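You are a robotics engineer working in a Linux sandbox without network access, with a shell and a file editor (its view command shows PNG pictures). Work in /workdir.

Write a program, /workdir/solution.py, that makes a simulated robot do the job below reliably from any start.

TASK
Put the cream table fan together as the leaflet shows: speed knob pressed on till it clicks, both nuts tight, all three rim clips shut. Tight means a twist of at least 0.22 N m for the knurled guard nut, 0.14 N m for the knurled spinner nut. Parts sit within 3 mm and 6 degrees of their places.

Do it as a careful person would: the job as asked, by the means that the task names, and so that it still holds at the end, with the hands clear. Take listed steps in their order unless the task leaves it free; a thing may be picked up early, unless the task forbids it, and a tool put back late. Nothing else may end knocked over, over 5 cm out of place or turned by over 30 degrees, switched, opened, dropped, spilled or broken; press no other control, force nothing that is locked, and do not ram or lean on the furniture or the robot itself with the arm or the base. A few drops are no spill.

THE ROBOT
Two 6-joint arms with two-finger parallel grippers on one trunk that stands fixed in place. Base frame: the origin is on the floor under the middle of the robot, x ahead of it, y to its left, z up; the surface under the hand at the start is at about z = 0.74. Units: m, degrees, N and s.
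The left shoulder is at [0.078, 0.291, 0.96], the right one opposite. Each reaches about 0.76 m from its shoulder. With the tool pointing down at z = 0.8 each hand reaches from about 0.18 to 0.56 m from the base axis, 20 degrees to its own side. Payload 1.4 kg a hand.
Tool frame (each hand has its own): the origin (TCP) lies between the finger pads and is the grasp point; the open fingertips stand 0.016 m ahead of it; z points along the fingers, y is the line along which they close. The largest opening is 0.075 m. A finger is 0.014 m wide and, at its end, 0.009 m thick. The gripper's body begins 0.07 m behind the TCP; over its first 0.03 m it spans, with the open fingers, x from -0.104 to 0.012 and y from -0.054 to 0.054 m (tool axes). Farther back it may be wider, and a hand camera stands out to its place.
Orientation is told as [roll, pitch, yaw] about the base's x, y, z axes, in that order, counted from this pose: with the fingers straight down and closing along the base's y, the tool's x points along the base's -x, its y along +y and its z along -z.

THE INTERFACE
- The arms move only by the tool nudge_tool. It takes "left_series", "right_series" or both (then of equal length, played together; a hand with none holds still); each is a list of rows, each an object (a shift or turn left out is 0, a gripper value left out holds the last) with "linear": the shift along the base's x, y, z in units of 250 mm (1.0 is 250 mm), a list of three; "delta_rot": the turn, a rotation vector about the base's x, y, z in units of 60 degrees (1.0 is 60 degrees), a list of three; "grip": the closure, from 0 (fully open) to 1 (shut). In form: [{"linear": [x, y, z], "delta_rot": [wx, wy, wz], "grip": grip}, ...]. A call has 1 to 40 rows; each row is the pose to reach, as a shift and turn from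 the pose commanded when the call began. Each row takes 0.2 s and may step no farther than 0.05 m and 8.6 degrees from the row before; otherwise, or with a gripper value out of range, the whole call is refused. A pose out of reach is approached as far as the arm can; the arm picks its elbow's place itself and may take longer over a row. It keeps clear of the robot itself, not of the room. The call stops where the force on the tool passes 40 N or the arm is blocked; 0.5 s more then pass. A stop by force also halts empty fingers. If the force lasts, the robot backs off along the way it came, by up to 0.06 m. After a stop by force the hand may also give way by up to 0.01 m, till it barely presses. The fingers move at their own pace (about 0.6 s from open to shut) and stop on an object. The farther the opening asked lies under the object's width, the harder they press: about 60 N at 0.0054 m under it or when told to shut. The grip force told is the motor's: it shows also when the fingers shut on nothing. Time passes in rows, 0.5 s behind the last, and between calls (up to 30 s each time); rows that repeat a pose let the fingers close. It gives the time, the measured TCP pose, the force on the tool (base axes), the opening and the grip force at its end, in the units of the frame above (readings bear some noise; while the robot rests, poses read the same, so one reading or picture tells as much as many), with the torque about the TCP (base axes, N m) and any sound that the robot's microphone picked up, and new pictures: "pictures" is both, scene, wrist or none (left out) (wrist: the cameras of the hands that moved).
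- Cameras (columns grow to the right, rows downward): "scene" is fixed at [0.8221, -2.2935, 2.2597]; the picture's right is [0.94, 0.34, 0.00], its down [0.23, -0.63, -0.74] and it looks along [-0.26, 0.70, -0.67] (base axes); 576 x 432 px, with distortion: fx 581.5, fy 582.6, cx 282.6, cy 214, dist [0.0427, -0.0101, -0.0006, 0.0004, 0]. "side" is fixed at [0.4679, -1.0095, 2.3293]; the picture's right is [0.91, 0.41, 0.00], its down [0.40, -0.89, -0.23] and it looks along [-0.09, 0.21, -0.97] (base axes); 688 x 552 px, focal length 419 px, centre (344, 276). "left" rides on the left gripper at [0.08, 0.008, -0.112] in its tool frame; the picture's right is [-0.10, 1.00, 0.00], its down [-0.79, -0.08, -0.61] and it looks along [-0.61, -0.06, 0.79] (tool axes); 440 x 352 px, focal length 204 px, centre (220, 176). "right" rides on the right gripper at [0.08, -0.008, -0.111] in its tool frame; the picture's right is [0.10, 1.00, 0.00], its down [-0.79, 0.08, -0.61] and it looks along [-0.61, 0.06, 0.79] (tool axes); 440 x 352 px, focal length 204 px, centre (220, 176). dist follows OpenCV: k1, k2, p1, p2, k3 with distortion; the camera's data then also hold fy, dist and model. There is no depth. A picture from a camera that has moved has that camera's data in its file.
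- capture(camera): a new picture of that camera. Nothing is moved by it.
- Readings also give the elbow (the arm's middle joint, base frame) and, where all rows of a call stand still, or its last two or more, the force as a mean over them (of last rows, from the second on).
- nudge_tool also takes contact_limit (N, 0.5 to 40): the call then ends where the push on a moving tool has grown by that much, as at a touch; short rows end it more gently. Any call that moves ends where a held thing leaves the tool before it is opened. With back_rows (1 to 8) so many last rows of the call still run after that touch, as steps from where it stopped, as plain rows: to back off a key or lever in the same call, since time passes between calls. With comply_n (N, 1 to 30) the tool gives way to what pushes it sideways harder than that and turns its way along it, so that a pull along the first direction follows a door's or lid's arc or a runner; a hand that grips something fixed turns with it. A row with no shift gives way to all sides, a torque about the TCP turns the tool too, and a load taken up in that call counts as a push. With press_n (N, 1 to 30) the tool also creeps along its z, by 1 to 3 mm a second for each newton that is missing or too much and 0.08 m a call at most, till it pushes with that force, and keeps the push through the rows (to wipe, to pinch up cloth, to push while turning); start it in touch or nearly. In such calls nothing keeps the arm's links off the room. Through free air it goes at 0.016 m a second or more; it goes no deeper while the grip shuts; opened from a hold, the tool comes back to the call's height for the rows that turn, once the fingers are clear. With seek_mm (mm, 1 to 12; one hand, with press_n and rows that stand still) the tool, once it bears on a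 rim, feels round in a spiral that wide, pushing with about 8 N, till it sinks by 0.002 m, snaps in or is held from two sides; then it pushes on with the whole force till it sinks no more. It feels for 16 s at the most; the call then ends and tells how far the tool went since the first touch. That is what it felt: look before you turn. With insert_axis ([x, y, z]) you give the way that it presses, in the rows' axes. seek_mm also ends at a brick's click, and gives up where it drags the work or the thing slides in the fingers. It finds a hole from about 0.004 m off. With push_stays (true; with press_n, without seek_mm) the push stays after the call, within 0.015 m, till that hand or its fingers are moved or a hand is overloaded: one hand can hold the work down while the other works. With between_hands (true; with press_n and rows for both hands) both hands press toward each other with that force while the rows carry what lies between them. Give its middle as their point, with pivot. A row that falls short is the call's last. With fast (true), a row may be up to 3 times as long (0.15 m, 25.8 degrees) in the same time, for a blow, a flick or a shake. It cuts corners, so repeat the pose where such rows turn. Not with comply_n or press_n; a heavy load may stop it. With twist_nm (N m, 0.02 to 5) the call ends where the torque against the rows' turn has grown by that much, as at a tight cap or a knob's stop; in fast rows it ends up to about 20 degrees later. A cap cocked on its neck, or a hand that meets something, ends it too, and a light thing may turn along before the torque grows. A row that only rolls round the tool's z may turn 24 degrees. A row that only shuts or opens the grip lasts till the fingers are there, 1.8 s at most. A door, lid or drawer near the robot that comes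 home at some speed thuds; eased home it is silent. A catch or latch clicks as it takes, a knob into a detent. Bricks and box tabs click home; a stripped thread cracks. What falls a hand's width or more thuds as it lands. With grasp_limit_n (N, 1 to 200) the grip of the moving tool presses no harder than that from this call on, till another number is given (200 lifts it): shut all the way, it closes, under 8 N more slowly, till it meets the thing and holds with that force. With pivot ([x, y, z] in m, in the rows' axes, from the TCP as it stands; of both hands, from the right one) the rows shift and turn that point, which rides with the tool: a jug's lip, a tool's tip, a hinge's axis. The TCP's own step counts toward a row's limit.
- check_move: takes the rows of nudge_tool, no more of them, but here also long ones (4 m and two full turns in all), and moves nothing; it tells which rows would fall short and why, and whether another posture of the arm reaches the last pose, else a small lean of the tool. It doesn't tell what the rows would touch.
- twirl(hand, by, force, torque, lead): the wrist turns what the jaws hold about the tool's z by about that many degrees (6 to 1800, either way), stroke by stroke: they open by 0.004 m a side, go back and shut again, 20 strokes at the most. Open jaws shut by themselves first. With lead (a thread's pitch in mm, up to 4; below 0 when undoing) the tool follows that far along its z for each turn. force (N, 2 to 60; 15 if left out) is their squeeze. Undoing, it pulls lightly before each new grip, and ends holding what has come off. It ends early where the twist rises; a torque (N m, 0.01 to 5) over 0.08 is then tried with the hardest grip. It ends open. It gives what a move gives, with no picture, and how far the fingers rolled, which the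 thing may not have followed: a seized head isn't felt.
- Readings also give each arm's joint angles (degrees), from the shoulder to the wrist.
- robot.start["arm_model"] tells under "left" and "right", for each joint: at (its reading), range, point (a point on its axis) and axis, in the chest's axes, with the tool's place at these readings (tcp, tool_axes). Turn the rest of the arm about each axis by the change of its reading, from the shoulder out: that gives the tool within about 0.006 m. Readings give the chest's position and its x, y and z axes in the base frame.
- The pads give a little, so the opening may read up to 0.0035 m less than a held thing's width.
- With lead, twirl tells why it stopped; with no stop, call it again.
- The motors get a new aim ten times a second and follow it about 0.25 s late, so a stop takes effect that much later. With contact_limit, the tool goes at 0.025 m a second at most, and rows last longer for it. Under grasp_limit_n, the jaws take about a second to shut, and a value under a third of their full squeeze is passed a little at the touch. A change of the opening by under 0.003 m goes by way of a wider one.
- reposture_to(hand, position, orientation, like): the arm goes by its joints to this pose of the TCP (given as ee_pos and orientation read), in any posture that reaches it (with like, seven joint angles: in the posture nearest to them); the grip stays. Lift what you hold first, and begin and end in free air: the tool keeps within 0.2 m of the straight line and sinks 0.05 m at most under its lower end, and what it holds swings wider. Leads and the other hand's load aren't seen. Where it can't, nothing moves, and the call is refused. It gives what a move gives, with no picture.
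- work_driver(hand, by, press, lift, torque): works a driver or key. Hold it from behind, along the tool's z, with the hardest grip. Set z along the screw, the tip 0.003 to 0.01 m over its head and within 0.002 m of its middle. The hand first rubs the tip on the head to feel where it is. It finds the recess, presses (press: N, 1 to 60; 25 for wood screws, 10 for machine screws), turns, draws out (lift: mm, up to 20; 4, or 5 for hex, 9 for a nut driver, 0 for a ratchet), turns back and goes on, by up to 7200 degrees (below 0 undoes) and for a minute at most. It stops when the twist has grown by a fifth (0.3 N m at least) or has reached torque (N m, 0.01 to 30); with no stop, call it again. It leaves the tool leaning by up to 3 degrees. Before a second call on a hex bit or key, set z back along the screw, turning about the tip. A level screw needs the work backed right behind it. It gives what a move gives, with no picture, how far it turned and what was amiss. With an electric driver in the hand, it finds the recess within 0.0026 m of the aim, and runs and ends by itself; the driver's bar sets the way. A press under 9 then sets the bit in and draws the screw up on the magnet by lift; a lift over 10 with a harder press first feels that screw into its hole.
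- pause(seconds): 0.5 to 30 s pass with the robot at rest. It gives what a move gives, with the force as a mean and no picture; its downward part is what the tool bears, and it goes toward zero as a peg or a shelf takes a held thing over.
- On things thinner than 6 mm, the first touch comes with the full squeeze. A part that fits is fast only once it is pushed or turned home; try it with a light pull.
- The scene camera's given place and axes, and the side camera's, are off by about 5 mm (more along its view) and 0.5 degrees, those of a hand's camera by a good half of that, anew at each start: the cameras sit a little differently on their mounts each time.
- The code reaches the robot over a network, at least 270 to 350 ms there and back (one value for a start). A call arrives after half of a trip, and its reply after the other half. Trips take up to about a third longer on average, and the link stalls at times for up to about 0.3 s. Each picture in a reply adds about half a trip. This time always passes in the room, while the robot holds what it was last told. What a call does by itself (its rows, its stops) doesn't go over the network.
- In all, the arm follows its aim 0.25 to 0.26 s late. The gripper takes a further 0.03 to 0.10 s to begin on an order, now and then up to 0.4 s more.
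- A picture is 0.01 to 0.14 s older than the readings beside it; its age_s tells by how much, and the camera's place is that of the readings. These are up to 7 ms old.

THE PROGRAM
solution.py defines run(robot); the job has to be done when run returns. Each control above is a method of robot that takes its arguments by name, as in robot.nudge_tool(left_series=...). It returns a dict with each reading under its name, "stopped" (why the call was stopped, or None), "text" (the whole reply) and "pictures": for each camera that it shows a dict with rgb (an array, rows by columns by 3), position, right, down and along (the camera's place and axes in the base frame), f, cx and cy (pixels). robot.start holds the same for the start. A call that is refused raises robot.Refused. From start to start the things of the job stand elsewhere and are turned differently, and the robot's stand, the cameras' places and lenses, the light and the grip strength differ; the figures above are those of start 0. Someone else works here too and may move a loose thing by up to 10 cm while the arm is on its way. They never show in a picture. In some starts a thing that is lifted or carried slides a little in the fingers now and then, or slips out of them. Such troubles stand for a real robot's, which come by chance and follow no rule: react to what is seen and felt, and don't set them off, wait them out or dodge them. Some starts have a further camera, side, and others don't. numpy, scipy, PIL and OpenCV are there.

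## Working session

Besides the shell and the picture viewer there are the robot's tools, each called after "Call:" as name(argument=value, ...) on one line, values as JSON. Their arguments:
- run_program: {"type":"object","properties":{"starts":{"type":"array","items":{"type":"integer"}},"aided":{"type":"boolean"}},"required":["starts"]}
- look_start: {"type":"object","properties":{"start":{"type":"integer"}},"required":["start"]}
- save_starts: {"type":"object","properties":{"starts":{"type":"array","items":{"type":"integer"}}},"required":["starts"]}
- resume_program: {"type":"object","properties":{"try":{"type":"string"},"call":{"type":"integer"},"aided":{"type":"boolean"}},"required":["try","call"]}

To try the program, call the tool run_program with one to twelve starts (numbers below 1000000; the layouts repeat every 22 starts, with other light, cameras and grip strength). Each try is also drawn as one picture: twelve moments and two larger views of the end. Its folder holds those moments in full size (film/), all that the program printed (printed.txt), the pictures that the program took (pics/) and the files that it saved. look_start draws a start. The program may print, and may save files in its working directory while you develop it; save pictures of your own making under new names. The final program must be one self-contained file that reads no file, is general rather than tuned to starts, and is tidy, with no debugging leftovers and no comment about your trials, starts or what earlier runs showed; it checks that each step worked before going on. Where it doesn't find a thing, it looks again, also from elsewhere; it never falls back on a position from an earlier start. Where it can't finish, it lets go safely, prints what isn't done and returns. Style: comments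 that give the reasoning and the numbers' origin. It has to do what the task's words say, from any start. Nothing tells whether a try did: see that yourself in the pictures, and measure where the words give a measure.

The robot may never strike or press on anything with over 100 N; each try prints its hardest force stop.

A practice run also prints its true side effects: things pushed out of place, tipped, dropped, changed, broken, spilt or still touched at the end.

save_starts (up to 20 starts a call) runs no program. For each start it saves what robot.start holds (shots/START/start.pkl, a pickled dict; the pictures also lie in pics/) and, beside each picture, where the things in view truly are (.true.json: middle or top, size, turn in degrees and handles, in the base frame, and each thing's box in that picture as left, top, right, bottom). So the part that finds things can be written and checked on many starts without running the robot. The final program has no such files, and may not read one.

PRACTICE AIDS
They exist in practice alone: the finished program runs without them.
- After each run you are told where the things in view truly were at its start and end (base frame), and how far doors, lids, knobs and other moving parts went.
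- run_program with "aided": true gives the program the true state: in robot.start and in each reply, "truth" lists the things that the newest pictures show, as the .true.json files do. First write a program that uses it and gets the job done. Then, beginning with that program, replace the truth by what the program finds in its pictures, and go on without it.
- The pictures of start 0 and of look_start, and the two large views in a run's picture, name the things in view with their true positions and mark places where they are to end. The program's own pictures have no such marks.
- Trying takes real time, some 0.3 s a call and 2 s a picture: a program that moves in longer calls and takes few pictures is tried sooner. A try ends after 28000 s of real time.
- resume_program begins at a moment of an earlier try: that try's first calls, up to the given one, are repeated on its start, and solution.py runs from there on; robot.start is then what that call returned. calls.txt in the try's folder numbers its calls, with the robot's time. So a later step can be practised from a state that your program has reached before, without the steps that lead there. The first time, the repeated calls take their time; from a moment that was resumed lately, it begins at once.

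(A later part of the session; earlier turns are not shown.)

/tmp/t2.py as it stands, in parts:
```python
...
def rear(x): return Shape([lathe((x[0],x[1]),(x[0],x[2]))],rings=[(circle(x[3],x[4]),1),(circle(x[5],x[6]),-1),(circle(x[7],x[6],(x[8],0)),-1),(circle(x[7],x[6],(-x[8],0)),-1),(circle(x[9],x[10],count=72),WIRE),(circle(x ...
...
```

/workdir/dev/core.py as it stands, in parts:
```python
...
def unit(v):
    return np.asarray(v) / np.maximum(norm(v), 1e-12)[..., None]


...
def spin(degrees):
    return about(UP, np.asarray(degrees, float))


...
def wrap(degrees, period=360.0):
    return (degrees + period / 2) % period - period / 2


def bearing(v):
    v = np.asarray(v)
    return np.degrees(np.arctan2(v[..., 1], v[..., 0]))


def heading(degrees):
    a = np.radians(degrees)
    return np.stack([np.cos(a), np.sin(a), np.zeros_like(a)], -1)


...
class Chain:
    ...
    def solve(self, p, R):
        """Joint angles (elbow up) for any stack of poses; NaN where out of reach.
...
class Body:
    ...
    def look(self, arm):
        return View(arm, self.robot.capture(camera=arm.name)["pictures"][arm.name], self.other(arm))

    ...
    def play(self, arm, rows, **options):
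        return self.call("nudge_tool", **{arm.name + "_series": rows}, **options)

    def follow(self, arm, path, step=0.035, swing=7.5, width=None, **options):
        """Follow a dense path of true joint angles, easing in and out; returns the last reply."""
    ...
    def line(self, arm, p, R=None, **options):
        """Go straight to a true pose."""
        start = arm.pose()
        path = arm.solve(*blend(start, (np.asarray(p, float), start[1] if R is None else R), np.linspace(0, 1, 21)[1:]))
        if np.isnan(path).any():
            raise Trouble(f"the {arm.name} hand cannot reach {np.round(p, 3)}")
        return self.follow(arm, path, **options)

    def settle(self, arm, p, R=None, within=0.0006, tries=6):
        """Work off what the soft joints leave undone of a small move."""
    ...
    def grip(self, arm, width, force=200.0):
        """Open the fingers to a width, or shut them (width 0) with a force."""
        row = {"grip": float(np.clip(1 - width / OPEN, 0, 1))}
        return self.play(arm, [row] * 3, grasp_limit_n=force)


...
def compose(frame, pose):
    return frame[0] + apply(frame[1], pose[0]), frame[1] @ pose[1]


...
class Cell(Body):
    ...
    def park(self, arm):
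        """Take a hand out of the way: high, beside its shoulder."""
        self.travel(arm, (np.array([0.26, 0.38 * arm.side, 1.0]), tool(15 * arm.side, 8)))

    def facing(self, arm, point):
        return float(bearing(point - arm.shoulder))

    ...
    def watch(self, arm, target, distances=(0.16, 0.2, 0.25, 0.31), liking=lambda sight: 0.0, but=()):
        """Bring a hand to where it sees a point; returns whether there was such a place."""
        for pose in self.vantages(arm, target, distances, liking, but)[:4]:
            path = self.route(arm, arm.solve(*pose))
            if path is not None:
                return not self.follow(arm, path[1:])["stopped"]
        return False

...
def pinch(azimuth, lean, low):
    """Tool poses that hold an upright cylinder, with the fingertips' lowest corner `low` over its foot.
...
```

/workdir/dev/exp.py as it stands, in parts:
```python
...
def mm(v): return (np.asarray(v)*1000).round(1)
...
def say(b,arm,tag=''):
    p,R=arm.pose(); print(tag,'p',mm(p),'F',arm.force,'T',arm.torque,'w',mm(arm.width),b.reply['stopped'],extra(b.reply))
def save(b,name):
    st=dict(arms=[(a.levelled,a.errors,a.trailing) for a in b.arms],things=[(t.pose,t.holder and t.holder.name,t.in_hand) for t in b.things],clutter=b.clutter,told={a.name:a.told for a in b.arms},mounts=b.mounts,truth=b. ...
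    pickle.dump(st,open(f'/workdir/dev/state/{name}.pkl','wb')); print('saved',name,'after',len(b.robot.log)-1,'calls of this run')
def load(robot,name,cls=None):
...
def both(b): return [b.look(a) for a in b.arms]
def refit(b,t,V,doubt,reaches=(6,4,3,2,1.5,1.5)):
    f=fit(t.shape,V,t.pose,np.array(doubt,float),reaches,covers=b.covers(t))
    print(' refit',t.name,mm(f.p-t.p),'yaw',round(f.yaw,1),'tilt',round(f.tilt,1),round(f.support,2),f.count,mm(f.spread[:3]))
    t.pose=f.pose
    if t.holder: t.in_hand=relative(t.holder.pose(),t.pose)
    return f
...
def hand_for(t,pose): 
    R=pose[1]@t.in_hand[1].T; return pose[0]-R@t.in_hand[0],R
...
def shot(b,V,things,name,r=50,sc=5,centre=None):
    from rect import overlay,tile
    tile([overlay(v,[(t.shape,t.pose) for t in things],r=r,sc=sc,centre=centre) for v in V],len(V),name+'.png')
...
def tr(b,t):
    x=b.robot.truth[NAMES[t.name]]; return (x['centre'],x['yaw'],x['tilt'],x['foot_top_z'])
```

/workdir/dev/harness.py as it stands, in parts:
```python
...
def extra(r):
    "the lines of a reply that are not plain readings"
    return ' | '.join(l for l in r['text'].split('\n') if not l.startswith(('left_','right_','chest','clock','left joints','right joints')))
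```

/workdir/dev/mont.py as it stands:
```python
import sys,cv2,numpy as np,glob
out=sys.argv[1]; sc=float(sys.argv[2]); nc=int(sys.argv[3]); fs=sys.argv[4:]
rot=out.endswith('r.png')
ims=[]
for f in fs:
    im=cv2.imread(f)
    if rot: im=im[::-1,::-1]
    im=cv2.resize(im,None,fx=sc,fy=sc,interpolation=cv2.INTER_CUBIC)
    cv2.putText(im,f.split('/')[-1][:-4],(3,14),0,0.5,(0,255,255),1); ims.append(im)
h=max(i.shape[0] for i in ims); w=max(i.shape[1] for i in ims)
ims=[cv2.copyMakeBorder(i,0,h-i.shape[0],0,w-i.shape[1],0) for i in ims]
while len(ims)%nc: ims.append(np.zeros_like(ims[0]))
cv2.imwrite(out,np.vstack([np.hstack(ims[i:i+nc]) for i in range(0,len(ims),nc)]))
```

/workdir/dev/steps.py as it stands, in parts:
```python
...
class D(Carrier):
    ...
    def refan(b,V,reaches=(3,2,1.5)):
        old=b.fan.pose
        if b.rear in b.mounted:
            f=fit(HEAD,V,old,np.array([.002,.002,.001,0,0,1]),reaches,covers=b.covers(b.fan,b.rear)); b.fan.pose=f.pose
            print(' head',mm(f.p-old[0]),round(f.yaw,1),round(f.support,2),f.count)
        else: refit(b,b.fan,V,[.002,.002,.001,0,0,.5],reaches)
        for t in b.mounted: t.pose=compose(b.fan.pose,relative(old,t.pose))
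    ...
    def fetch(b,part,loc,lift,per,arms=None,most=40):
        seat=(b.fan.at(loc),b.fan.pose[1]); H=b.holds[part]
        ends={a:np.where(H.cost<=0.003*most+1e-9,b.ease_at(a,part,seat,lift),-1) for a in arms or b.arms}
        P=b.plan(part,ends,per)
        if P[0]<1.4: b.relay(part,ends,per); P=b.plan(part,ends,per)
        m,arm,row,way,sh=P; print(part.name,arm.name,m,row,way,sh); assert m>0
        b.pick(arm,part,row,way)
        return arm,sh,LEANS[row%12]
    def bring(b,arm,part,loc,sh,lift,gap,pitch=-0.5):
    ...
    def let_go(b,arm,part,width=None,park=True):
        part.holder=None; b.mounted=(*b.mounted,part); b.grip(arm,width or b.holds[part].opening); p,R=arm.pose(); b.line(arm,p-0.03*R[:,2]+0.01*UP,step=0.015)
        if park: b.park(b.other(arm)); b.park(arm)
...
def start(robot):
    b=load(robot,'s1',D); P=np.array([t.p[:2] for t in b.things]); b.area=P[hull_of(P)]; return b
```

Call:
resume_program(try="017_start1", call=535, aided=true)

```text
start 1: the program ran to its end; ended at 1168 s after 223 calls; force stops 0; side effects: tf fan is still touched; tf rear is still touched; tf nut is still touched; picture: runs/019_start1/film.png
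truly, at the start (base frame, m): cream table fan middle [0.429, -0.07, 0.841], turned -42.0 degrees; rear guard middle [0.563, -0.206, 0.757], turned -38.0 degrees; blue propeller middle [0.67, -0.009, 0.753], turned 39.0 degrees; front guard middle [0.289, 0.08, 0.768], turned -35.0 degrees; speed knob middle [0.462, 0.11, 0.749], turned 54.0 degrees; knurled guard nut middle [0.514, 0.054, 0.747], turned 136.0 degrees; knurled spinner nut middle [0.354, 0.254, 0.749], turned -148.0 degrees; back rim clip middle [0.349, 0.164, 0.748], turned to 110.0 degrees (shut 0.0, open 110.0); right rim clip middle [0.332, -0.014, 0.748], turned to 110.0 degrees (shut 0.0, open 110.0); left rim clip middle [0.186, 0.09, 0.748], turned to 110.0 degrees (shut 0.0, open 110.0); red plug middle [0.288, 0.285, 0.746], turned -45.0 degrees; red test lead middle [0.181, 0.207, 0.742]; red plug middle [0.26, 0.314, 0.746], turned -45.0 degrees; yellow plug middle [0.232, 0.342, 0.746], turned -45.0 degrees; yellow test lead middle [0.124, 0.263, 0.742]; red plug middle [0.175, 0.398, 0.746], turned -45.0 degrees
truly, at the end (base frame, m): cream table fan middle [0.402, -0.091, 0.842], turned -64.0 degrees; rear guard middle [0.429, -0.079, 0.907], turned -63.0 degrees; blue propeller middle [0.67, -0.009, 0.753], turned 39.0 degrees; front guard middle [0.289, 0.08, 0.768], turned -35.0 degrees; speed knob middle [0.462, 0.11, 0.749], turned 54.0 degrees; knurled guard nut middle [0.429, -0.079, 0.9], turned 86.0 degrees; knurled spinner nut middle [0.354, 0.254, 0.749], turned -148.0 degrees; yellow plug middle [0.232, 0.342, 0.746], turned -45.0 degrees; yellow plug middle [0.203, 0.37, 0.746], turned -45.0 degrees; red plug middle [0.26, 0.314, 0.746], turned -45.0 degrees;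 red plug middle [0.175, 0.398, 0.746], turned -45.0 degrees; red plug middle [0.288, 0.285, 0.746], turned -45.0 degrees; back rim clip middle [0.349, 0.164, 0.748], turned to 110.0 degrees (shut 0.0, open 110.0); red test lead middle [0.181, 0.207, 0.742]; leaflet middle [0.748, 0.195, 0.872], turned -43.0 degrees
truly, parts that move: back rim clip turns from 0 (shut) to 110 (open) degrees: 110 at the start, 110 to 110 on the way, 110 at the end; right rim clip turns from 0 (shut) to 110 (open) degrees: 110 at the start, 110 to 110 on the way, 110 at the end; left rim clip turns from 0 (shut) to 110 (open) degrees: 110 at the start, 110 to 110 on the way, 110 at the end
 0.17 0.15] 0.0  105.0 ([0.41, -0.077, 0.842], -58.0, 1)
 head [-0.3  0.   0.7] -43.9 0.18 118
 refit guard nut [0.1 0.3 0.4] yaw 0.0 tilt 1.3 0.37 71 [0.5 0.2 0.5]
3 [  0.1   0.3 149.2] ([0.426, -0.072, 0.899], 102.0, 0, [0.892, 0.907]) ([0.4, -0.088, 0.841], -60.0, 0)
grip p [450.8 -59.4 908. ] F [-0.5  1.4  3.9] T [ 0.02  0.   -0.01] w 0.5 None 
 step 35.2 [1.4 2.3 3.1] [0.01 0.01 0.06] 0.5  101.0 ([0.4, -0.088, 0.841], -60.0, 0)
 step 24.5 [2.1 0.4 2.7] [-0.03  0.    0.02] 0.5  101.0 ([0.4, -0.088, 0.841], -60.0, 0)
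 step 14.4 [1.8 1.  1.9] [ 0.02  0.   -0.03] 0.5  101.0 ([0.4, -0.088, 0.841], -60.0, 0)
 step 5.1 [1.3 0.1 0.7] [-0.02 -0.05  0.  ] 0.6  101.0 ([0.4, -0.088, 0.841], -60.0, 0)
 step -4.8 [ 0.  -1.1 -0.4] [-0.03  0.01  0.02] 0.6  101.0 ([0.4, -0.088, 0.841], -60.0, 0)
 step -15.2 [-0.1 -0.8 -0.2] [0.03 0.   0.02] 0.6  101.0 ([0.4, -0.088, 0.841], -60.0, 0)
 step -25.2 [ 0.2 -0.4  0.3] [ 0.   -0.03  0.03] 0.5  101.0 ([0.4, -0.088, 0.841], -60.0, 0)
 step -34.8 [ 0.8 -1.2 -0.7] [ 0.02 -0.05  0.04] 0.5  101.0 ([0.4, -0.088, 0.841], -60.0, 0)
 step -45.1 [-0.9 -0.6  0.4] [ 0.06 -0.05 -0.01] 0.5  101.0 ([0.4, -0.088, 0.841], -60.0, 0)
 head [-0.   0.1  0.2] -43.8 0.17 115
 refit guard nut [ 0.   0.1 -0.5] yaw -0.0 tilt 1.8 0.39 73 [0.5 0.2 0.5]
4 [  0.    0.1 148.6] ([0.428, -0.076, 0.899], 96.0, 0, [0.892, 0.907]) ([0.402, -0.089, 0.841], -63.0, 0)
grip p [449.4 -61.7 908.5] F [0.8 1.3 2.9] T [ 0.01  0.03 -0.01] w 0.1 None 
 step 34.8 [0.1 0.5 1.6] [ 0.02 -0.01  0.03] 0.1  96.0 ([0.402, -0.089, 0.841], -63.0, 0)
 step 24.6 [2.7 0.5 2.5] [-0.01  0.    0.05] 0.1  96.0 ([0.402, -0.089, 0.841], -63.0, 0)
 step 14.8 [2.2 0.1 2.2] [-0.05  0.01 -0.02] 0.1  96.0 ([0.402, -0.089, 0.841], -63.0, 0)
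 step 5.0 [1.7 0.3 2.2] [-0.03  0.04  0.02] 0.1  96.0 ([0.402, -0.089, 0.841], -63.0, 0)
 step -5.0 [0.7 0.1 1.2] [-0.02  0.02  0.01] 0.1  96.0 ([0.402, -0.089, 0.841], -63.0, 0)
 step -15.0 [-0.9 -0.5 -0.4] [-0.04 -0.01  0.  ] 0.1  96.0 ([0.402, -0.089, 0.841], -63.0, 0)
 step -24.9 [-0.4  0.3 -0.4] [-0.02  0.01  0.01] 0.1  96.0 ([0.402, -0.089, 0.841], -63.0, 0)
 step -34.8 [-0.8 -0.8 -0.2] [ 0.02 -0.04  0.04] 0.1  96.0 ([0.402, -0.089, 0.841], -63.0, 0)
 step -45.0 [-0.7 -0.8 -0.5] [ 0.01  0.   -0.01] 0.1  96.0 ([0.402, -0.089, 0.841], -63.0, 0)
 head [-0.2  0.5  0.5] -43.7 0.18 124
 refit guard nut [-0.1 -0.3 -1.2] yaw 0.0 tilt 1.5 0.4 68 [0.5 0.3 0.5]
5 [ -0.1  -0.3 146.8] ([0.429, -0.079, 0.9], 86.0, 1, [0.892, 0.908]) ([0.402, -0.091, 0.842], -64.0, 1)
```

```bash
cd /workdir && cut -c1-200 runs/019_start1/printed.txt | head -50
```

```text
 head [ 0.5 -0.1 -0.1] -43.7 0.21 117
 head [ 0.2 -0.1 -0.3] -43.7 0.21 118
 refit guard nut [ 0.  -0.   0.8] yaw 0.0 tilt 0.7 0.27 44 [0.5 0.3 0.5]
[  0.   -0.  151.8] ([0.438, -0.052, 0.9], 125.0, 0, [0.892, 0.907]) ([0.438, -0.052, 0.907], -52.0, 0, [0.89, 0.924]) ([0.414, -0.07, 0.841], -53.0, 0, [0.74, 0.943])
grip p [437.3 -56.  910.2] F [-3.   1.2  0.9] T [0.09 0.11 0.02] w 43.0 None 
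 step 35.5 [-1.8  0.9  1. ] [0.07 0.17 0.01] 42.6  132.0 ([0.414, -0.07, 0.841], -53.0, 0)
 step 25.2 [-5.3  1.6  0. ] [0.03 0.02 0.02] 42.2  121.0 ([0.414, -0.07, 0.841], -53.0, 0)
 step 15.9 [-4.3  0.7  0.1] [0.   0.02 0.09] 40.8  117.0 ([0.414, -0.07, 0.841], -53.0, 0)
 step 5.3 [-2.7 -2.2 -1.3] [ 0.02 -0.03  0.03] 0.0  115.0 ([0.414, -0.07, 0.841], -53.0, 0)
 step -4.9 [ 2.1  0.3 -0.8] [0.02 0.   0.02] 0.0  115.0 ([0.414, -0.07, 0.841], -53.0, 0)
 step -15.5 [ 3.9  0.7 -1.1] [0.03 0.02 0.01] 0.0  115.0 ([0.414, -0.07, 0.841], -53.0, 0)
 step -25.3 [ 4.1  0.4 -0.7] [ 0.03 -0.11  0.01] 0.0  115.0 ([0.414, -0.07, 0.841], -53.0, 0)
 step -35.2 [5.6 0.6 2.6] [ 0.   -0.1   0.06] 0.0  115.0 ([0.414, -0.07, 0.841], -53.0, 0)
 step -45.2 [6.4 1.3 2.5] [-0.02 -0.1   0.06] 0.0  115.0 ([0.414, -0.07, 0.841], -53.0, 0)
 head [-0.2 -0.4 -0.2] -43.7 0.15 80
 refit guard nut [ 0.2  0.4 -0.5] yaw -0.0 tilt 2.1 0.33 56 [0.4 0.3 0.5]
0 [  0.2   0.4 151.4] ([0.437, -0.055, 0.899], 113.0, 0, [0.892, 0.907]) ([0.412, -0.072, 0.841], -55.0, 0)
grip p [435.8 -60.3 908.6] F [-3.6  1.2  5.4] T [-0.04  0.04 -0.06] w 42.2 None 
 step 36.0 [-3.4  1.1  5.9] [0.   0.17 0.1 ] 41.3  110.0 ([0.412, -0.075, 0.841], -56.0, 0)
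 step 24.7 [-1.2 -0.3 -0.3] [ 0.02 -0.04  0.  ] 0.0  109.0 ([0.412, -0.075, 0.841], -56.0, 0)
 step 15.9 [ 1.2  1.5 -0.9] [ 0.05 -0.02  0.02] 0.0  109.0 ([0.412, -0.075, 0.841], -56.0, 0)
 step 5.2 [ 3.4  3.4 -0.5] [0.06 0.01 0.05] 0.0  109.0 ([0.412, -0.075, 0.841], -56.0, 0)
 step -5.6 [3.7 2.9 0.5] [ 0.03 -0.03  0.  ] 0.0  109.0 ([0.412, -0.075, 0.841], -56.0, 0)
 step -15.3 [2.  2.5 2.1] [ 0.04 -0.02  0.05] 0.0  109.0 ([0.412, -0.075, 0.841], -57.0, 0)
 step -25.5 [3.1 1.3 2.5] [ 0.01 -0.08  0.05] 0.0  109.0 ([0.411, -0.075, 0.841], -57.0, 0)
 step -34.9 [3.9 2.4 4.6] [0.   0.   0.05] 0.0  109.0 ([0.411, -0.075, 0.841], -57.0, 0)
 step -45.9 [5.6 1.  6.9] [-0.03  0.13  0.08] 0.0  109.0 ([0.411, -0.075, 0.841], -57.0, 0)
 head [-0.2  0.2  0.5] -43.9 0.15 90
 refit guard nut [-0.   0.1 -0.1] yaw 0.0 tilt 0.8 0.35 59 [0.5 0.3 0.5]
1 [ -0.    0.1 150.8] ([0.436, -0.059, 0.899], 108.0, 0, [0.892, 0.907]) ([0.411, -0.076, 0.841], -57.0, 0)
grip p [433.3 -64.5 908.2] F [-1.4  2.   5.7] T [-0.08 -0.07  0.04] w 43.8 None 
 step 36.0 [0.2 1.7 7. ] [-0.07  0.    0.08] 42.7  107.0 ([0.411, -0.076, 0.841], -57.0, 0)
 step 24.3 [-1.2 -0.7 -0.3] [ 0.01 -0.01  0.01] 12.6 stopped in row 1 (right hand): the held thing left the tool; the commanded pose is now the measured one 107.0 ([0.411, -0.076, 0.841], -57.0, 0)
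 step 15.5 [ 0.8  2.2 -0.1] [ 0.03  0.   -0.02] 0.1  107.0 ([0.411, -0.076, 0.841], -57.0, 0)
 step 5.1 [ 1.7  1.  -0.4] [ 0.04 -0.02  0.01] 0.1  107.0 ([0.411, -0.076, 0.841], -57.0, 0)
 step -5.4 [2.  2.2 0.5] [ 0.06 -0.04  0.01] 0.1  107.0 ([0.411, -0.076, 0.841], -57.0, 0)
 step -15.3 [1.9 1.7 1.2] [ 0.06 -0.05  0.  ] 0.1  107.0 ([0.411, -0.076, 0.841], -57.0, 0)
 step -25.1 [3.3 2.4 2.8] [ 0.   -0.06  0.04] 0.1  107.0 ([0.411, -0.076, 0.841], -57.0, 0)
 step -34.8 [4.3 1.9 3.7] [-0.04  0.09  0.04] 0.1  107.0 ([0.411, -0.076, 0.841], -57.0, 0)
 step -46.0 [5.9 1.1 4. ] [-0.07  0.12  0.07] 0.1  107.0 ([0.411, -0.076, 0.841], -57.0, 0)
 head [-0.2 -0.2  0.4] -44.0 0.15 87
 refit guard nut [-0.1 -0.5 -1. ] yaw 0.0 tilt 2.4 0.29 48 [0.5 0.3 0.5]
2 [ -0.1  -0.5 149.5] ([0.436, -0.061, 0.899], 106.0, 0, [0.892, 0.907]) ([0.411, -0.077, 0.841], -58.0, 0)
grip p [432.8 -63.6 907.9] F [2.  2.9 6.4] T [-0.05  0.02  0.03] w 42.1 None 
 step 35.9 [0.3 3.2 6. ] [-0.04  0.05  0.1 ] 41.0  106.0 ([0.411, -0.077, 0.841], -58.0, 0)
 step 24.1 [0.4 4.  5.8] [-0.01  0.05  0.1 ] 31.7  105.0 ([0.411, -0.077, 0.841], -58.0, 0)
 step 23.3 [ 0.7  0.2 -0.2] [0.02 0.02 0.  ] 0.0  105.0 ([0.411, -0.077, 0.841], -58.0, 0)
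 step 5.5 [ 3.3  2.2 -0.8] [0.01 0.01 0.04] 0.0  105.0 ([0.411, -0.077, 0.841], -58.0, 0)
 step -5.2 [ 3.1  2.4 -0.8] [ 0.09 -0.04  0.02] 0.0  105.0 ([0.411, -0.077, 0.841], -58.0, 0)
 step -15.3 [ 4.   2.5 -0.3] [ 0.07 -0.04  0.04] 0.0  105.0 ([0.411, -0.077, 0.841], -58.0, 0)
```

```bash
cd /workdir
cat > solution.py <<'E'
import sys
sys.path.insert(0,'/workdir/dev')
from steps import *
def run(robot):
    b=start(robot)
    try: go(b)
    finally: b.robot.save()
def go(b):
    arm=b.right; n=b.nut
    b.rear.pose=(b.fan.at([0,0,FACE]),b.fan.pose[1]); n.pose=(b.fan.at([0,0,.1545]),np.eye(3)); b.mounted=(b.rear,)
    def see():
        V=[b.look(arm)]; b.refan(V,(5,3,2,1.5)); n.pose=(np.r_[b.fan.p[:2],n.p[2]],np.eye(3)); refit(b,n,V,[.0005,.0005,.002,2,2,0],(4,3,2,1.5)); print('nut',mm(n.p-b.fan.p),tr(b,n),tr(b,b.fan)[:3])
    see()
    az=b.facing(arm,b.fan.p); lean=20; low=0.003
    pose=lambda A:compose((np.r_[b.fan.p[:2],n.p[2]],np.eye(3)),pinch(az+A,lean,low))
    now=lambda:wrap(bearing(arm.pose()[1][:,1])-90-az)
    def back(a1):
        return b.follow(arm,arm.solve(*pose(np.linspace(now(),a1,40)))[1:])
    def swing(by,dz=0,**kw):
        p,R=arm.pose(); S=spin(np.linspace(0,by,30)); c=b.fan.p
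        return b.follow(arm,arm.solve(c+S@(p-c)+np.linspace(0,dz,30)[:,None]*UP,S@R)[1:],**kw)
    for k in range(18):
        back(50); b.settle(arm,*pose(50),within=0.001); b.grip(arm,0,20)
        r=swing(-100,-.0003,swing=5,twist_nm=0.08); say(b,arm,'turned %.1f'%now())
        b.grip(arm,2*n.radius+0.012); see()
        if r['stopped'] and n.p[2]-b.fan.p[2]<0.1515: break
    y0=tr(b,b.fan)[1]
    for k in range(2):
        back(50); b.settle(arm,*pose(50),within=0.001); b.grip(arm,0,50); say(b,arm,'grip')
        swing(0,-0.008,step=0.003); say(b,arm,'press')
        for i in range(24):
            swing(-4,swing=2); T=[arm.torque]; t=extra(b.reply)
            for _ in range(2): b.play(arm,[{}]*2); T.append(arm.torque)
            b.look(arm); print(' step %.1f'%now(),arm.force,np.array(T)[:,2],np.mean(T,0).round(2),mm(arm.width),t,tr(b,n)[1],tr(b,b.fan)[:3])
            if abs(tr(b,b.fan)[1]-y0)>8: break
        swing(0,0.006,step=0.003)
        b.grip(arm,2*n.radius+0.012); see()
        if abs(tr(b,b.fan)[1]-y0)>8: break
E
```

```text
(no output)
```

Call:
resume_program(try="016_start1", call=226, aided=true)

```text
start 1: the program ran to its end; ended at 732 s after 156 calls; force stops 0; side effects: none; picture: runs/020_start1/film.png
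truly, at the start (base frame, m): cream table fan middle [0.429, -0.07, 0.841], turned -42.0 degrees; rear guard middle [0.563, -0.206, 0.757], turned -38.0 degrees; blue propeller middle [0.67, -0.009, 0.753], turned 39.0 degrees; front guard middle [0.289, 0.08, 0.768], turned -35.0 degrees; speed knob middle [0.462, 0.11, 0.749], turned 54.0 degrees; knurled guard nut middle [0.514, 0.054, 0.747], turned 136.0 degrees; knurled spinner nut middle [0.354, 0.254, 0.749], turned -148.0 degrees; back rim clip middle [0.349, 0.164, 0.748], turned to 110.0 degrees (shut 0.0, open 110.0); right rim clip middle [0.332, -0.014, 0.748], turned to 110.0 degrees (shut 0.0, open 110.0); left rim clip middle [0.186, 0.09, 0.748], turned to 110.0 degrees (shut 0.0, open 110.0); red plug middle [0.288, 0.285, 0.746], turned -45.0 degrees; red test lead middle [0.181, 0.207, 0.742]; red plug middle [0.26, 0.314, 0.746], turned -45.0 degrees; yellow plug middle [0.232, 0.342, 0.746], turned -45.0 degrees; yellow test lead middle [0.124, 0.263, 0.742]; red plug middle [0.175, 0.398, 0.746], turned -45.0 degrees
truly, at the end (base frame, m): cream table fan middle [0.424, -0.064, 0.841], turned -54.0 degrees; rear guard middle [0.448, -0.046, 0.907], turned -52.0 degrees; blue propeller middle [0.67, -0.009, 0.753], turned 39.0 degrees; front guard middle [0.289, 0.08, 0.768], turned -35.0 degrees; speed knob middle [0.462, 0.11, 0.749], turned 54.0 degrees; knurled guard nut middle [0.448, -0.047, 0.899], turned 88.0 degrees; knurled spinner nut middle [0.354, 0.254, 0.749], turned -148.0 degrees; yellow plug middle [0.232, 0.342, 0.746], turned -45.0 degrees; yellow plug middle [0.203, 0.37, 0.746], turned -45.0 degrees; red plug middle [0.26, 0.314, 0.746], turned -45.0 degrees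; red plug middle [0.175, 0.398, 0.746], turned -45.0 degrees; red plug middle [0.288, 0.285, 0.746], turned -45.0 degrees; back rim clip middle [0.349, 0.164, 0.748], turned to 110.0 degrees (shut 0.0, open 110.0); yellow test lead middle [0.124, 0.263, 0.742]; red test lead middle [0.181, 0.207, 0.742]; leaflet middle [0.748, 0.195, 0.872], turned -43.0 degrees
truly, parts that move: back rim clip turns from 0 (shut) to 110 (open) degrees: 110 at the start, 110 to 110 on the way, 110 at the end; right rim clip turns from 0 (shut) to 110 (open) degrees: 110 at the start, 110 to 110 on the way, 110 at the end; left rim clip turns from 0 (shut) to 110 (open) degrees: 110 at the start, 110 to 110 on the way, 110 at the end
-1.8 -0.1] T [0.05 0.02 0.05] w 44.0 None 
 head [ 0.4 -0.8  0.1] -44.8 0.79 485
 refit guard nut [ 0.2  0.2 -0.2] yaw -0.0 tilt 0.3 0.83 153 [0.4 0.2 0.4]
nut [  0.2   0.2 150.8] ([0.449, -0.047, 0.9], -157.0, 0, [0.892, 0.907]) ([0.429, -0.069, 0.841], -42.0, 0)
turned -23.3 p [443.2 -55.7 912.7] F [ 0.7 -0.2 -0.8] T [ 0.09  0.06 -0.04] w 44.3 stopped in row 17 (right hand): the torque grew by the amount asked; the commanded pose is now the measured one stopped in row 17 (right hand): the torque grew by the amount asked; the commanded pose is now the measured one
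 head [-0.4  0.5  0.1] -44.4 0.78 485
 refit guard nut [ 0.1 -0.1  0. ] yaw -0.0 tilt 0.6 0.8 148 [0.4 0.2 0.4]
nut [  0.1  -0.1 150.7] ([0.449, -0.047, 0.899], 130.0, 0, [0.892, 0.907]) ([0.429, -0.069, 0.841], -42.0, 0)
grip p [443.9 -56.4 912.8] F [-1.  -1.3  0.5] T [ 0.04 -0.04 -0.03] w 42.7 None 
press p [443.8 -56.2 912.5] F [1.7 0.6 5.3] T [-0.01  0.33  0.01] w 42.7 None 
 step 46.9 [-0.5  0.3  3.9] [0.1  0.08 0.1 ] [-0.02  0.07  0.09] 42.6  127.0 ([0.429, -0.069, 0.841], -42.0, 0)
 step 43.6 [ 0.8 -0.2  3.8] [0.13 0.2  0.22] [-0.05 -0.1   0.18] 42.6  124.0 ([0.429, -0.069, 0.841], -42.0, 0)
 step 39.7 [ 0.3 -1.2  3.2] [0.23 0.26 0.23] [-0.04 -0.05  0.24] 42.6  120.0 ([0.429, -0.069, 0.841], -42.0, 0)
 step 36.1 [-0.2 -1.   3.5] [0.32 0.33 0.31] [-0.01  0.05  0.32] 42.6  117.0 ([0.429, -0.069, 0.841], -42.0, 0)
 step 32.2 [1.1 0.7 4.2] [0.4  0.35 0.31] [0.01 0.07 0.35] 42.8  113.0 ([0.429, -0.069, 0.841], -43.0, 0)
 step 28.7 [ 0.7 -0.7  3.6] [0.49 0.44 0.46] [-0.01  0.04  0.46] 42.8  110.0 ([0.429, -0.069, 0.841], -43.0, 0)
 step 25.4 [ 1.2 -1.1  3.7] [0.73 0.6  0.54] [0.05 0.11 0.62] 42.8  106.0 ([0.429, -0.069, 0.841], -43.0, 0)
 step 22.1 [ 1.  -1.   3.1] [0.67 0.65 0.63] [0.01 0.11 0.65] 42.8  103.0 ([0.429, -0.069, 0.841], -43.0, 0)
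 step 18.3 [ 0.4 -1.2  3.6] [0.71 0.73 0.7 ] [-0.01  0.07  0.71] 42.8  99.0 ([0.428, -0.068, 0.841], -45.0, 0)
 step 14.4 [-0.2 -1.2  3.7] [0.77 0.7  0.67] [0.07 0.11 0.71] 42.8  96.0 ([0.426, -0.067, 0.841], -47.0, 0)
 step 10.4 [-0.5 -1.3  2.9] [0.75 0.75 0.69] [-0.05  0.02  0.73] 42.8  92.0 ([0.425, -0.066, 0.841], -50.0, 0)
 step 6.4 [-0.4 -1.8  2.7] [0.62 0.69 0.71] [-0.05 -0.01  0.67] 42.8  88.0 ([0.424, -0.064, 0.841], -53.0, 0)
 head [-1.3  0.1 -0.2] -44.3 0.74 456
 refit guard nut [ 0.2 -0.1 -0.1] yaw -0.0 tilt 0.3 0.79 140 [0.4 0.3 0.4]
nut [  0.2  -0.1 150.8] ([0.448, -0.047, 0.899], 88.0, 0, [0.892, 0.907]) ([0.424, -0.064, 0.841], -54.0, 0)
```

```bash
cd /workdir && grep -v -e '^ head' -e '^ refit' runs/020_start1/printed.txt | cut -c1-230
```

```text
nut [  0.3   0.2 154.4] ([0.449, -0.047, 0.903], -145.0, 0, [0.896, 0.911]) ([0.429, -0.069, 0.841], -42.0, 0)
turned -49.9 p [443.5 -54.5 915.2] F [ 1.1 -0.9  0.2] T [0.06 0.03 0.03] w 43.0 None 
nut [  0.1   0.3 154.2] ([0.449, -0.047, 0.903], 118.0, 0, [0.896, 0.911]) ([0.429, -0.069, 0.841], -42.0, 0)
turned -49.7 p [443.9 -54.3 917.7] F [ 1.  -0.3  0.3] T [-0.08  0.    0.03] w 44.0 None 
nut [  0.2   0.3 153.8] ([0.449, -0.047, 0.903], 21.0, 0, [0.895, 0.91]) ([0.429, -0.069, 0.841], -42.0, 0)
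turned -49.9 p [443.3 -54.7 914.6] F [3.5 3.1 2.6] T [0.   0.13 0.05] w 44.1 None 
nut [  0.2   0.3 153.5] ([0.449, -0.047, 0.902], -79.0, 0, [0.895, 0.91]) ([0.429, -0.069, 0.841], -42.0, 0)
turned -49.9 p [442.8 -55.2 913.2] F [1.2 0.5 0.4] T [ 0.1  -0.03  0.06] w 42.9 None 
nut [  0.2   0.2 153.1] ([0.449, -0.047, 0.902], -180.0, 0, [0.895, 0.91]) ([0.429, -0.069, 0.841], -42.0, 0)
turned -49.6 p [441.8 -53.9 916.2] F [-1.4 -1.2  0.6] T [ 0.25 -0.04  0.  ] w 44.1 None 
nut [  0.2   0.3 152.8] ([0.449, -0.047, 0.902], 82.0, 0, [0.894, 0.909]) ([0.429, -0.069, 0.841], -42.0, 0)
turned -49.6 p [443.2 -54.6 916.1] F [-0.3 -1.6 -0.6] T [ 0.17 -0.03  0.06] w 44.7 None 
nut [  0.1   0.2 152.5] ([0.449, -0.047, 0.901], -18.0, 0, [0.894, 0.909]) ([0.429, -0.069, 0.841], -42.0, 0)
turned -49.9 p [442.6 -54.4 917.1] F [-0.4 -1.6  0.1] T [ 0.24 -0.13  0.05] w 43.0 None 
nut [  0.2   0.2 152.1] ([0.449, -0.047, 0.901], -119.0, 0, [0.894, 0.909]) ([0.429, -0.069, 0.841], -42.0, 0)
turned -50.2 p [443.  -54.7 910.9] F [-1.  -1.4  0.3] T [ 0.24 -0.01  0.  ] w 44.0 None 
nut [  0.2   0.4 151.9] ([0.449, -0.047, 0.901], 143.0, 0, [0.893, 0.908]) ([0.429, -0.069, 0.841], -42.0, 0)
turned -49.5 p [443.  -54.9 913.7] F [-0.9 -0.9  0. ] T [ 0.18 -0.09  0.02] w 44.2 None 
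nut [  0.1   0.3 151.5] ([0.449, -0.047, 0.9], 43.0, 0, [0.893, 0.908]) ([0.429, -0.069, 0.841], -42.0, 0)
turned -49.8 p [443.5 -54.2 913.6] F [-3.7 -4.1  0. ] T [ 0.29 -0.17  0.07] w 43.2 None 
nut [  0.2   0.2 151.1] ([0.449, -0.047, 0.9], -59.0, 0, [0.893, 0.908]) ([0.429, -0.069, 0.841], -42.0, 0)
turned -49.9 p [443.7 -55.4 912.7] F [-0.6 -1.8 -0.1] T [0.05 0.02 0.05] w 44.0 None 
nut [  0.2   0.2 150.8] ([0.449, -0.047, 0.9], -157.0, 0, [0.892, 0.907]) ([0.429, -0.069, 0.841], -42.0, 0)
turned -23.3 p [443.2 -55.7 912.7] F [ 0.7 -0.2 -0.8] T [ 0.09  0.06 -0.04] w 44.3 stopped in row 17 (right hand): the torque grew by the amount asked; the commanded pose is now the measured one stopped in row 17 (right hand): the
nut [  0.1  -0.1 150.7] ([0.449, -0.047, 0.899], 130.0, 0, [0.892, 0.907]) ([0.429, -0.069, 0.841], -42.0, 0)
grip p [443.9 -56.4 912.8] F [-1.  -1.3  0.5] T [ 0.04 -0.04 -0.03] w 42.7 None 
press p [443.8 -56.2 912.5] F [1.7 0.6 5.3] T [-0.01  0.33  0.01] w 42.7 None 
 step 46.9 [-0.5  0.3  3.9] [0.1  0.08 0.1 ] [-0.02  0.07  0.09] 42.6  127.0 ([0.429, -0.069, 0.841], -42.0, 0)
 step 43.6 [ 0.8 -0.2  3.8] [0.13 0.2  0.22] [-0.05 -0.1   0.18] 42.6  124.0 ([0.429, -0.069, 0.841], -42.0, 0)
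 step 39.7 [ 0.3 -1.2  3.2] [0.23 0.26 0.23] [-0.04 -0.05  0.24] 42.6  120.0 ([0.429, -0.069, 0.841], -42.0, 0)
 step 36.1 [-0.2 -1.   3.5] [0.32 0.33 0.31] [-0.01  0.05  0.32] 42.6  117.0 ([0.429, -0.069, 0.841], -42.0, 0)
 step 32.2 [1.1 0.7 4.2] [0.4  0.35 0.31] [0.01 0.07 0.35] 42.8  113.0 ([0.429, -0.069, 0.841], -43.0, 0)
 step 28.7 [ 0.7 -0.7  3.6] [0.49 0.44 0.46] [-0.01  0.04  0.46] 42.8  110.0 ([0.429, -0.069, 0.841], -43.0, 0)
 step 25.4 [ 1.2 -1.1  3.7] [0.73 0.6  0.54] [0.05 0.11 0.62] 42.8  106.0 ([0.429, -0.069, 0.841], -43.0, 0)
 step 22.1 [ 1.  -1.   3.1] [0.67 0.65 0.63] [0.01 0.11 0.65] 42.8  103.0 ([0.429, -0.069, 0.841], -43.0, 0)
 step 18.3 [ 0.4 -1.2  3.6] [0.71 0.73 0.7 ] [-0.01  0.07  0.71] 42.8  99.0 ([0.428, -0.068, 0.841], -45.0, 0)
 step 14.4 [-0.2 -1.2  3.7] [0.77 0.7  0.67] [0.07 0.11 0.71] 42.8  96.0 ([0.426, -0.067, 0.841], -47.0, 0)
 step 10.4 [-0.5 -1.3  2.9] [0.75 0.75 0.69] [-0.05  0.02  0.73] 42.8  92.0 ([0.425, -0.066, 0.841], -50.0, 0)
 step 6.4 [-0.4 -1.8  2.7] [0.62 0.69 0.71] [-0.05 -0.01  0.67] 42.8  88.0 ([0.424, -0.064, 0.841], -53.0, 0)
nut [  0.2  -0.1 150.8] ([0.448, -0.047, 0.899], 88.0, 0, [0.892, 0.907]) ([0.424, -0.064, 0.841], -54.0, 0)
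```

```bash
cd /workdir
sed -n '300,345p' runs/020_start1/calls.txt | tr '\n' ';'; python3 - <<'E'
import pickle
L=pickle.load(open('/workdir/runs/020_start1/log.pkl','rb'))
for i,(n,k,r) in enumerate(L):
    if i>95 and 'right_torque' in r: print(i+226,r['right_torque'][2],end='; ')
E
```

```text
300 604.1 s nudge_tool;301 605.8 s nudge_tool;302 606.0 s capture;303 610.2 s nudge_tool;304 611.4 s nudge_tool;305 612.6 s nudge_tool;306 613.8 s nudge_tool;307 615.1 s nudge_tool;308 616.3 s nudge_tool;309 617.5 s nudge_tool;310 619.9 s nudge_tool;311 626.1 s nudge_tool;312 627.7 s nudge_tool;313 628.0 s capture;314 632.2 s nudge_tool;315 633.4 s nudge_tool;316 635.6 s nudge_tool;317 642.3 s nudge_tool;318 643.9 s nudge_tool;319 644.2 s capture;320 648.4 s nudge_tool;321 649.6 s nudge_tool;322 650.8 s nudge_tool;323 653.0 s nudge_tool;324 660.1 s nudge_tool;325 661.8 s nudge_tool;326 662.1 s capture;327 665.5 s nudge_tool;328 666.7 s nudge_tool;329 667.9 s nudge_tool;330 669.9 s nudge_tool;331 671.7 s nudge_tool;332 673.5 s nudge_tool;333 674.7 s nudge_tool;334 675.9 s nudge_tool;335 676.3 s capture;336 678.2 s nudge_tool;337 679.4 s nudge_tool;338 680.6 s nudge_tool;339 680.9 s capture;340 682.9 s nudge_tool;341 684.1 s nudge_tool;342 685.3 s nudge_tool;343 685.6 s capture;344 687.5 s nudge_tool;345 688.7 s nudge_tool;322 0.0; 323 0.01; 324 -0.04; 325 -0.03; 327 -0.04; 328 -0.01; 329 -0.01; 330 -0.03; 331 0.01; 332 0.1; 333 0.08; 334 0.1; 336 0.13; 337 0.2; 338 0.22; 340 0.23; 341 0.26; 342 0.23; 344 0.32; 345 0.33; 346 0.31; 348 0.4; 349 0.35; 350 0.31; 352 0.49; 353 0.44; 354 0.46; 356 0.73; 357 0.6; 358 0.54; 360 0.67; 361 0.65; 362 0.63; 364 0.71; 365 0.73; 366 0.7; 368 0.77; 369 0.7; 370 0.67; 372 0.75; 373 0.75; 374 0.69; 376 0.62; 377 0.69; 378 0.71; 380 0.62; 381 0.01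; 
```

```bash
cd /workdir && cat > solution.py <<'E'
import sys
sys.path.insert(0,'/workdir/dev')
from steps import *
def run(robot):
    b=start(robot)
    try: go(b)
    finally: b.robot.save()
def go(b):
    arm=b.right; n=b.nut
    b.rear.pose=(b.fan.at([0,0,FACE]),b.fan.pose[1]); n.pose=(b.fan.at([0,0,.1507]),np.eye(3)); b.mounted=(b.rear,)
    b.play(arm,[{'linear':[0,0,0.02]}]*2)
    b.let_go(arm,n,0.058,park=False)
    V=[b.look(arm)]; b.refan(V,(6,4,3,2,1.5)); print(tr(b,n),tr(b,b.fan))
    b.park(arm)
    save(b,'n1')
    c=np.array([0.74,0.19,0.872]); right=heading(-43)
    for off in (0.11,-0.11):
        t=c+off*right
        print(b.watch(b.left,t,distances=(0.17,0.2,0.24),liking=lambda s:2*(s@unit(heading(47)-UP)))); b.look(b.left)
    b.park(b.left)
    p=b.propeller
    arm,sh,lean=b.fetch(p,[0,0,COLLAR_TOP],0.055,None,[b.right],most=55); print('lean',lean)
    seat=b.bring(arm,p,[0,0,SHAFT_TOP],sh,0.02,0.004,-0.6)
    for h in (0.0,-0.004,-0.01,-0.02,-0.03,-0.036):
        b.line(arm,*b.hand_for(p,seat(h)),step=0.002); say(b,arm,'down'); print(mm(p.p-b.fan.p))
    V=both(b); refit(b,p,V,[.002,.002,.002,2,2,2],(4,3,2,1.5)); shot(b,V,[p,b.rear],'p2',r=90,sc=4); print(mm(p.p-b.fan.p),tr(b,p),tr(b,b.fan))
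    b.let_go(arm,p,park=False); V=both(b); b.refan(V); refit(b,p,V,[.002,.002,.002,2,2,2],(4,3,2,1.5)); print(mm(p.p-b.fan.p),tr(b,p),tr(b,b.fan))
    b.park(b.left); b.park(arm); save(b,'p1')
E
```

```text
(no output)
```

Call:
resume_program(try="020_start1", call=351, aided=true)

```text
start 1: the program ran to its end; ended at 813 s after 70 calls; force stops 0; side effects: none; picture: runs/021_start1/film.png
truly, at the start (base frame, m): cream table fan middle [0.429, -0.07, 0.841], turned -42.0 degrees; rear guard middle [0.563, -0.206, 0.757], turned -38.0 degrees; blue propeller middle [0.67, -0.009, 0.753], turned 39.0 degrees; front guard middle [0.289, 0.08, 0.768], turned -35.0 degrees; speed knob middle [0.462, 0.11, 0.749], turned 54.0 degrees; knurled guard nut middle [0.514, 0.054, 0.747], turned 136.0 degrees; knurled spinner nut middle [0.354, 0.254, 0.749], turned -148.0 degrees; back rim clip middle [0.349, 0.164, 0.748], turned to 110.0 degrees (shut 0.0, open 110.0); right rim clip middle [0.332, -0.014, 0.748], turned to 110.0 degrees (shut 0.0, open 110.0); left rim clip middle [0.186, 0.09, 0.748], turned to 110.0 degrees (shut 0.0, open 110.0); red plug middle [0.288, 0.285, 0.746], turned -45.0 degrees; red test lead middle [0.181, 0.207, 0.742]; red plug middle [0.26, 0.314, 0.746], turned -45.0 degrees; yellow plug middle [0.232, 0.342, 0.746], turned -45.0 degrees; yellow test lead middle [0.124, 0.263, 0.742]; red plug middle [0.175, 0.398, 0.746], turned -45.0 degrees
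truly, at the end (base frame, m): cream table fan middle [0.429, -0.069, 0.841], turned -42.0 degrees; rear guard middle [0.449, -0.047, 0.907], turned -41.0 degrees; blue propeller middle [0.454, -0.048, 0.922], turned 32.0 degrees; front guard middle [0.289, 0.08, 0.768], turned -35.0 degrees; speed knob middle [0.462, 0.11, 0.749], turned 54.0 degrees; knurled guard nut middle [0.449, -0.047, 0.899], turned 111.0 degrees; yellow plug middle [0.232, 0.342, 0.746], turned -45.0 degrees; yellow plug middle [0.203, 0.37, 0.746], turned -45.0 degrees; red plug middle [0.26, 0.314, 0.746], turned -45.0 degrees; red plug middle [0.175, 0.398, 0.746], turned -45.0 degrees; yellow test lead middle [0.124, 0.263, 0.742]; red test lead middle [0.181, 0.207, 0.742]; right rim clip middle [0.332, -0.014, 0.748], turned to 110.0 degrees (shut 0.0, open 110.0)
truly, parts that move: back rim clip turns from 0 (shut) to 110 (open) degrees: 110 at the start, 110 to 110 on the way, 110 at the end; right rim clip turns from 0 (shut) to 110 (open) degrees: 110 at the start, 110 to 110 on the way, 110 at the end; left rim clip turns from 0 (shut) to 110 (open) degrees: 110 at the start, 110 to 110 on the way, 110 at the end
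 head [-0.4 -0.9  2.2] -43.8 0.89 615
([0.449, -0.047, 0.899], 111.0, 0, [0.892, 0.907]) ([0.429, -0.069, 0.841], -42.0, 0, [0.74, 0.943])
saved n1 after 5 calls of this run
True
True
relay 1 2.490700044892463 right (np.int64(10), np.int64(1), (array([ 0.55, -0.2 ,  0.74]), array([[ 0.7171, -0.697 , -0.    ],
       [ 0.697 ,  0.7171, -0.    ],
       [ 0.    , -0.    ,  1.    ]])))
 refit propeller [-0.3  0.1 -0.6] yaw 43.8 tilt 0.0 0.65 306 [0.2 0.2 0.1]
gripped p [655.  -27.2 771. ] F [-1.6 -0.6  0.2] T [ 0.01 -0.02 -0.01] w 38.6 None 
moved by grip [-1.  1. -1.]
 refit propeller [-2.  -0.1  1.8] yaw 35.9 tilt 3.6 0.66 238 [0.4 0.3 0.1]
propeller right 2.275 5 32 90.0
 refit propeller [ 0.2  0.6 -0.5] yaw 42.6 tilt 0.0 0.73 346 [0.2 0.1 0.3]
gripped p [ 547.4 -199.8  770.3] F [ 1.6  0.1 -0.3] T [-0.04 -0.03  0.01] w 38.2 None 
moved by grip [1. 2. 0.]
 refit propeller [ 1.6  1.3 -0.1] yaw 49.7 tilt 1.2 0.76 283 [0.3 0.1 0.2]
lean 25.0
 refit propeller [-0.7 -0.1  1.3] yaw 46.8 tilt 0.0 0.63 233 [0.3 0.1 0.2]
watch True
 head [0.1 1.2 0.4] -43.9 0.85 745
 refit propeller [ 0.1  0.  -0.3] yaw 46.0 tilt 0.1 0.69 379 [0.2 0.1 0.1]
0.0006573602497495538 [-0.2  0.3  3.5]
 head [-0.1  0.2  0.1] -43.9 0.85 742
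 refit propeller [-0.2  0.3 -0.2] yaw 46.4 tilt 0.1 0.66 369 [0.2 0.1 0.1]
0.0014721924835321254 [ 1.5 -0.4  4.3]
down p [439.9 -54.8 973.4] F [0.4 1.8 0.2] T [-0.01 -0.03  0.  ] w 38.1 None 
[  0.3  -0.8 200.5]
down p [439.5 -55.1 971.3] F [-1.2  0.3 -0.8] T [ 0.    0.02 -0.02] w 38.1 None 
[ -0.1  -1.2 198.4]
down p [439.6 -54.3 965.9] F [-0.4  0.8 -0.3] T [ 0.02  0.02 -0.02] w 38.1 None 
[  0.2  -0.3 193.1]
down p [439.2 -54.6 956.1] F [ 0.8  0.2 -0.6] T [-0.01  0.01  0.01] w 38.1 None 
[ -0.2  -0.5 183.2]
down p [439.2 -54.4 946.6] F [ 1.3  0.4 -0.1] T [-0.03  0.04 -0.01] w 38.1 None 
[ -0.3  -0.4 173.8]
down p [439.5 -54.7 941.7] F [-2.4 -2.  -1.5] T [-0.02 -0.02  0.03] w 38.1 None 
[  0.1  -0.7 168.9]
 refit propeller [-0.3 -0.   0.2] yaw 46.5 tilt 0.2 0.66 333 [0.2 0.1 0.1]
[ -0.3  -0.7 169.1] ([0.454, -0.047, 0.925], 42.0, 1, [0.911, 0.939]) ([0.429, -0.069, 0.841], -42.0, 0, [0.74, 0.943])
 head [-0.  -0.3 -0.4] -43.7 0.8 735
 refit propeller [-0.4 -0.2 -0.7] yaw 45.3 tilt 0.5 0.47 306 [0.3 0.2 0.2]
[ -0.7  -0.9 168.4] ([0.454, -0.048, 0.922], 32.0, 0, [0.909, 0.935]) ([0.429, -0.069, 0.841], -42.0, 0, [0.74, 0.943])
saved p1 after 70 calls of this run
```

```bash
cd /workdir && ls runs/021_start1/pics/*.png | tr '\n' ' '; f=$(ls runs/021_start1/pics/*left.png | head -2); python3 dev/mont.py pics/a_r.png 2.2 2 $f
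```

```text
runs/021_start1/pics/402_right.png runs/021_start1/pics/407_right.png runs/021_start1/pics/410_left.png runs/021_start1/pics/412_left.png runs/021_start1/pics/415_right.png runs/021_start1/pics/421_right.png runs/021_start1/pics/423_right.png runs/021_start1/pics/426_right.png runs/021_start1/pics/434_right.png runs/021_start1/pics/437_right.png runs/021_start1/pics/439_right.png runs/021_start1/pics/441_right.png runs/021_start1/pics/443_right.png runs/021_start1/pics/448_left.png runs/021_start1/pics/449_right.png runs/021_start1/pics/454_left.png runs/021_start1/pics/455_right.png runs/021_start1/pics/468_left.png runs/021_start1/pics/469_right.png runs/021_start1/pics/472_left.png runs/021_start1/pics/473_right.png 
```

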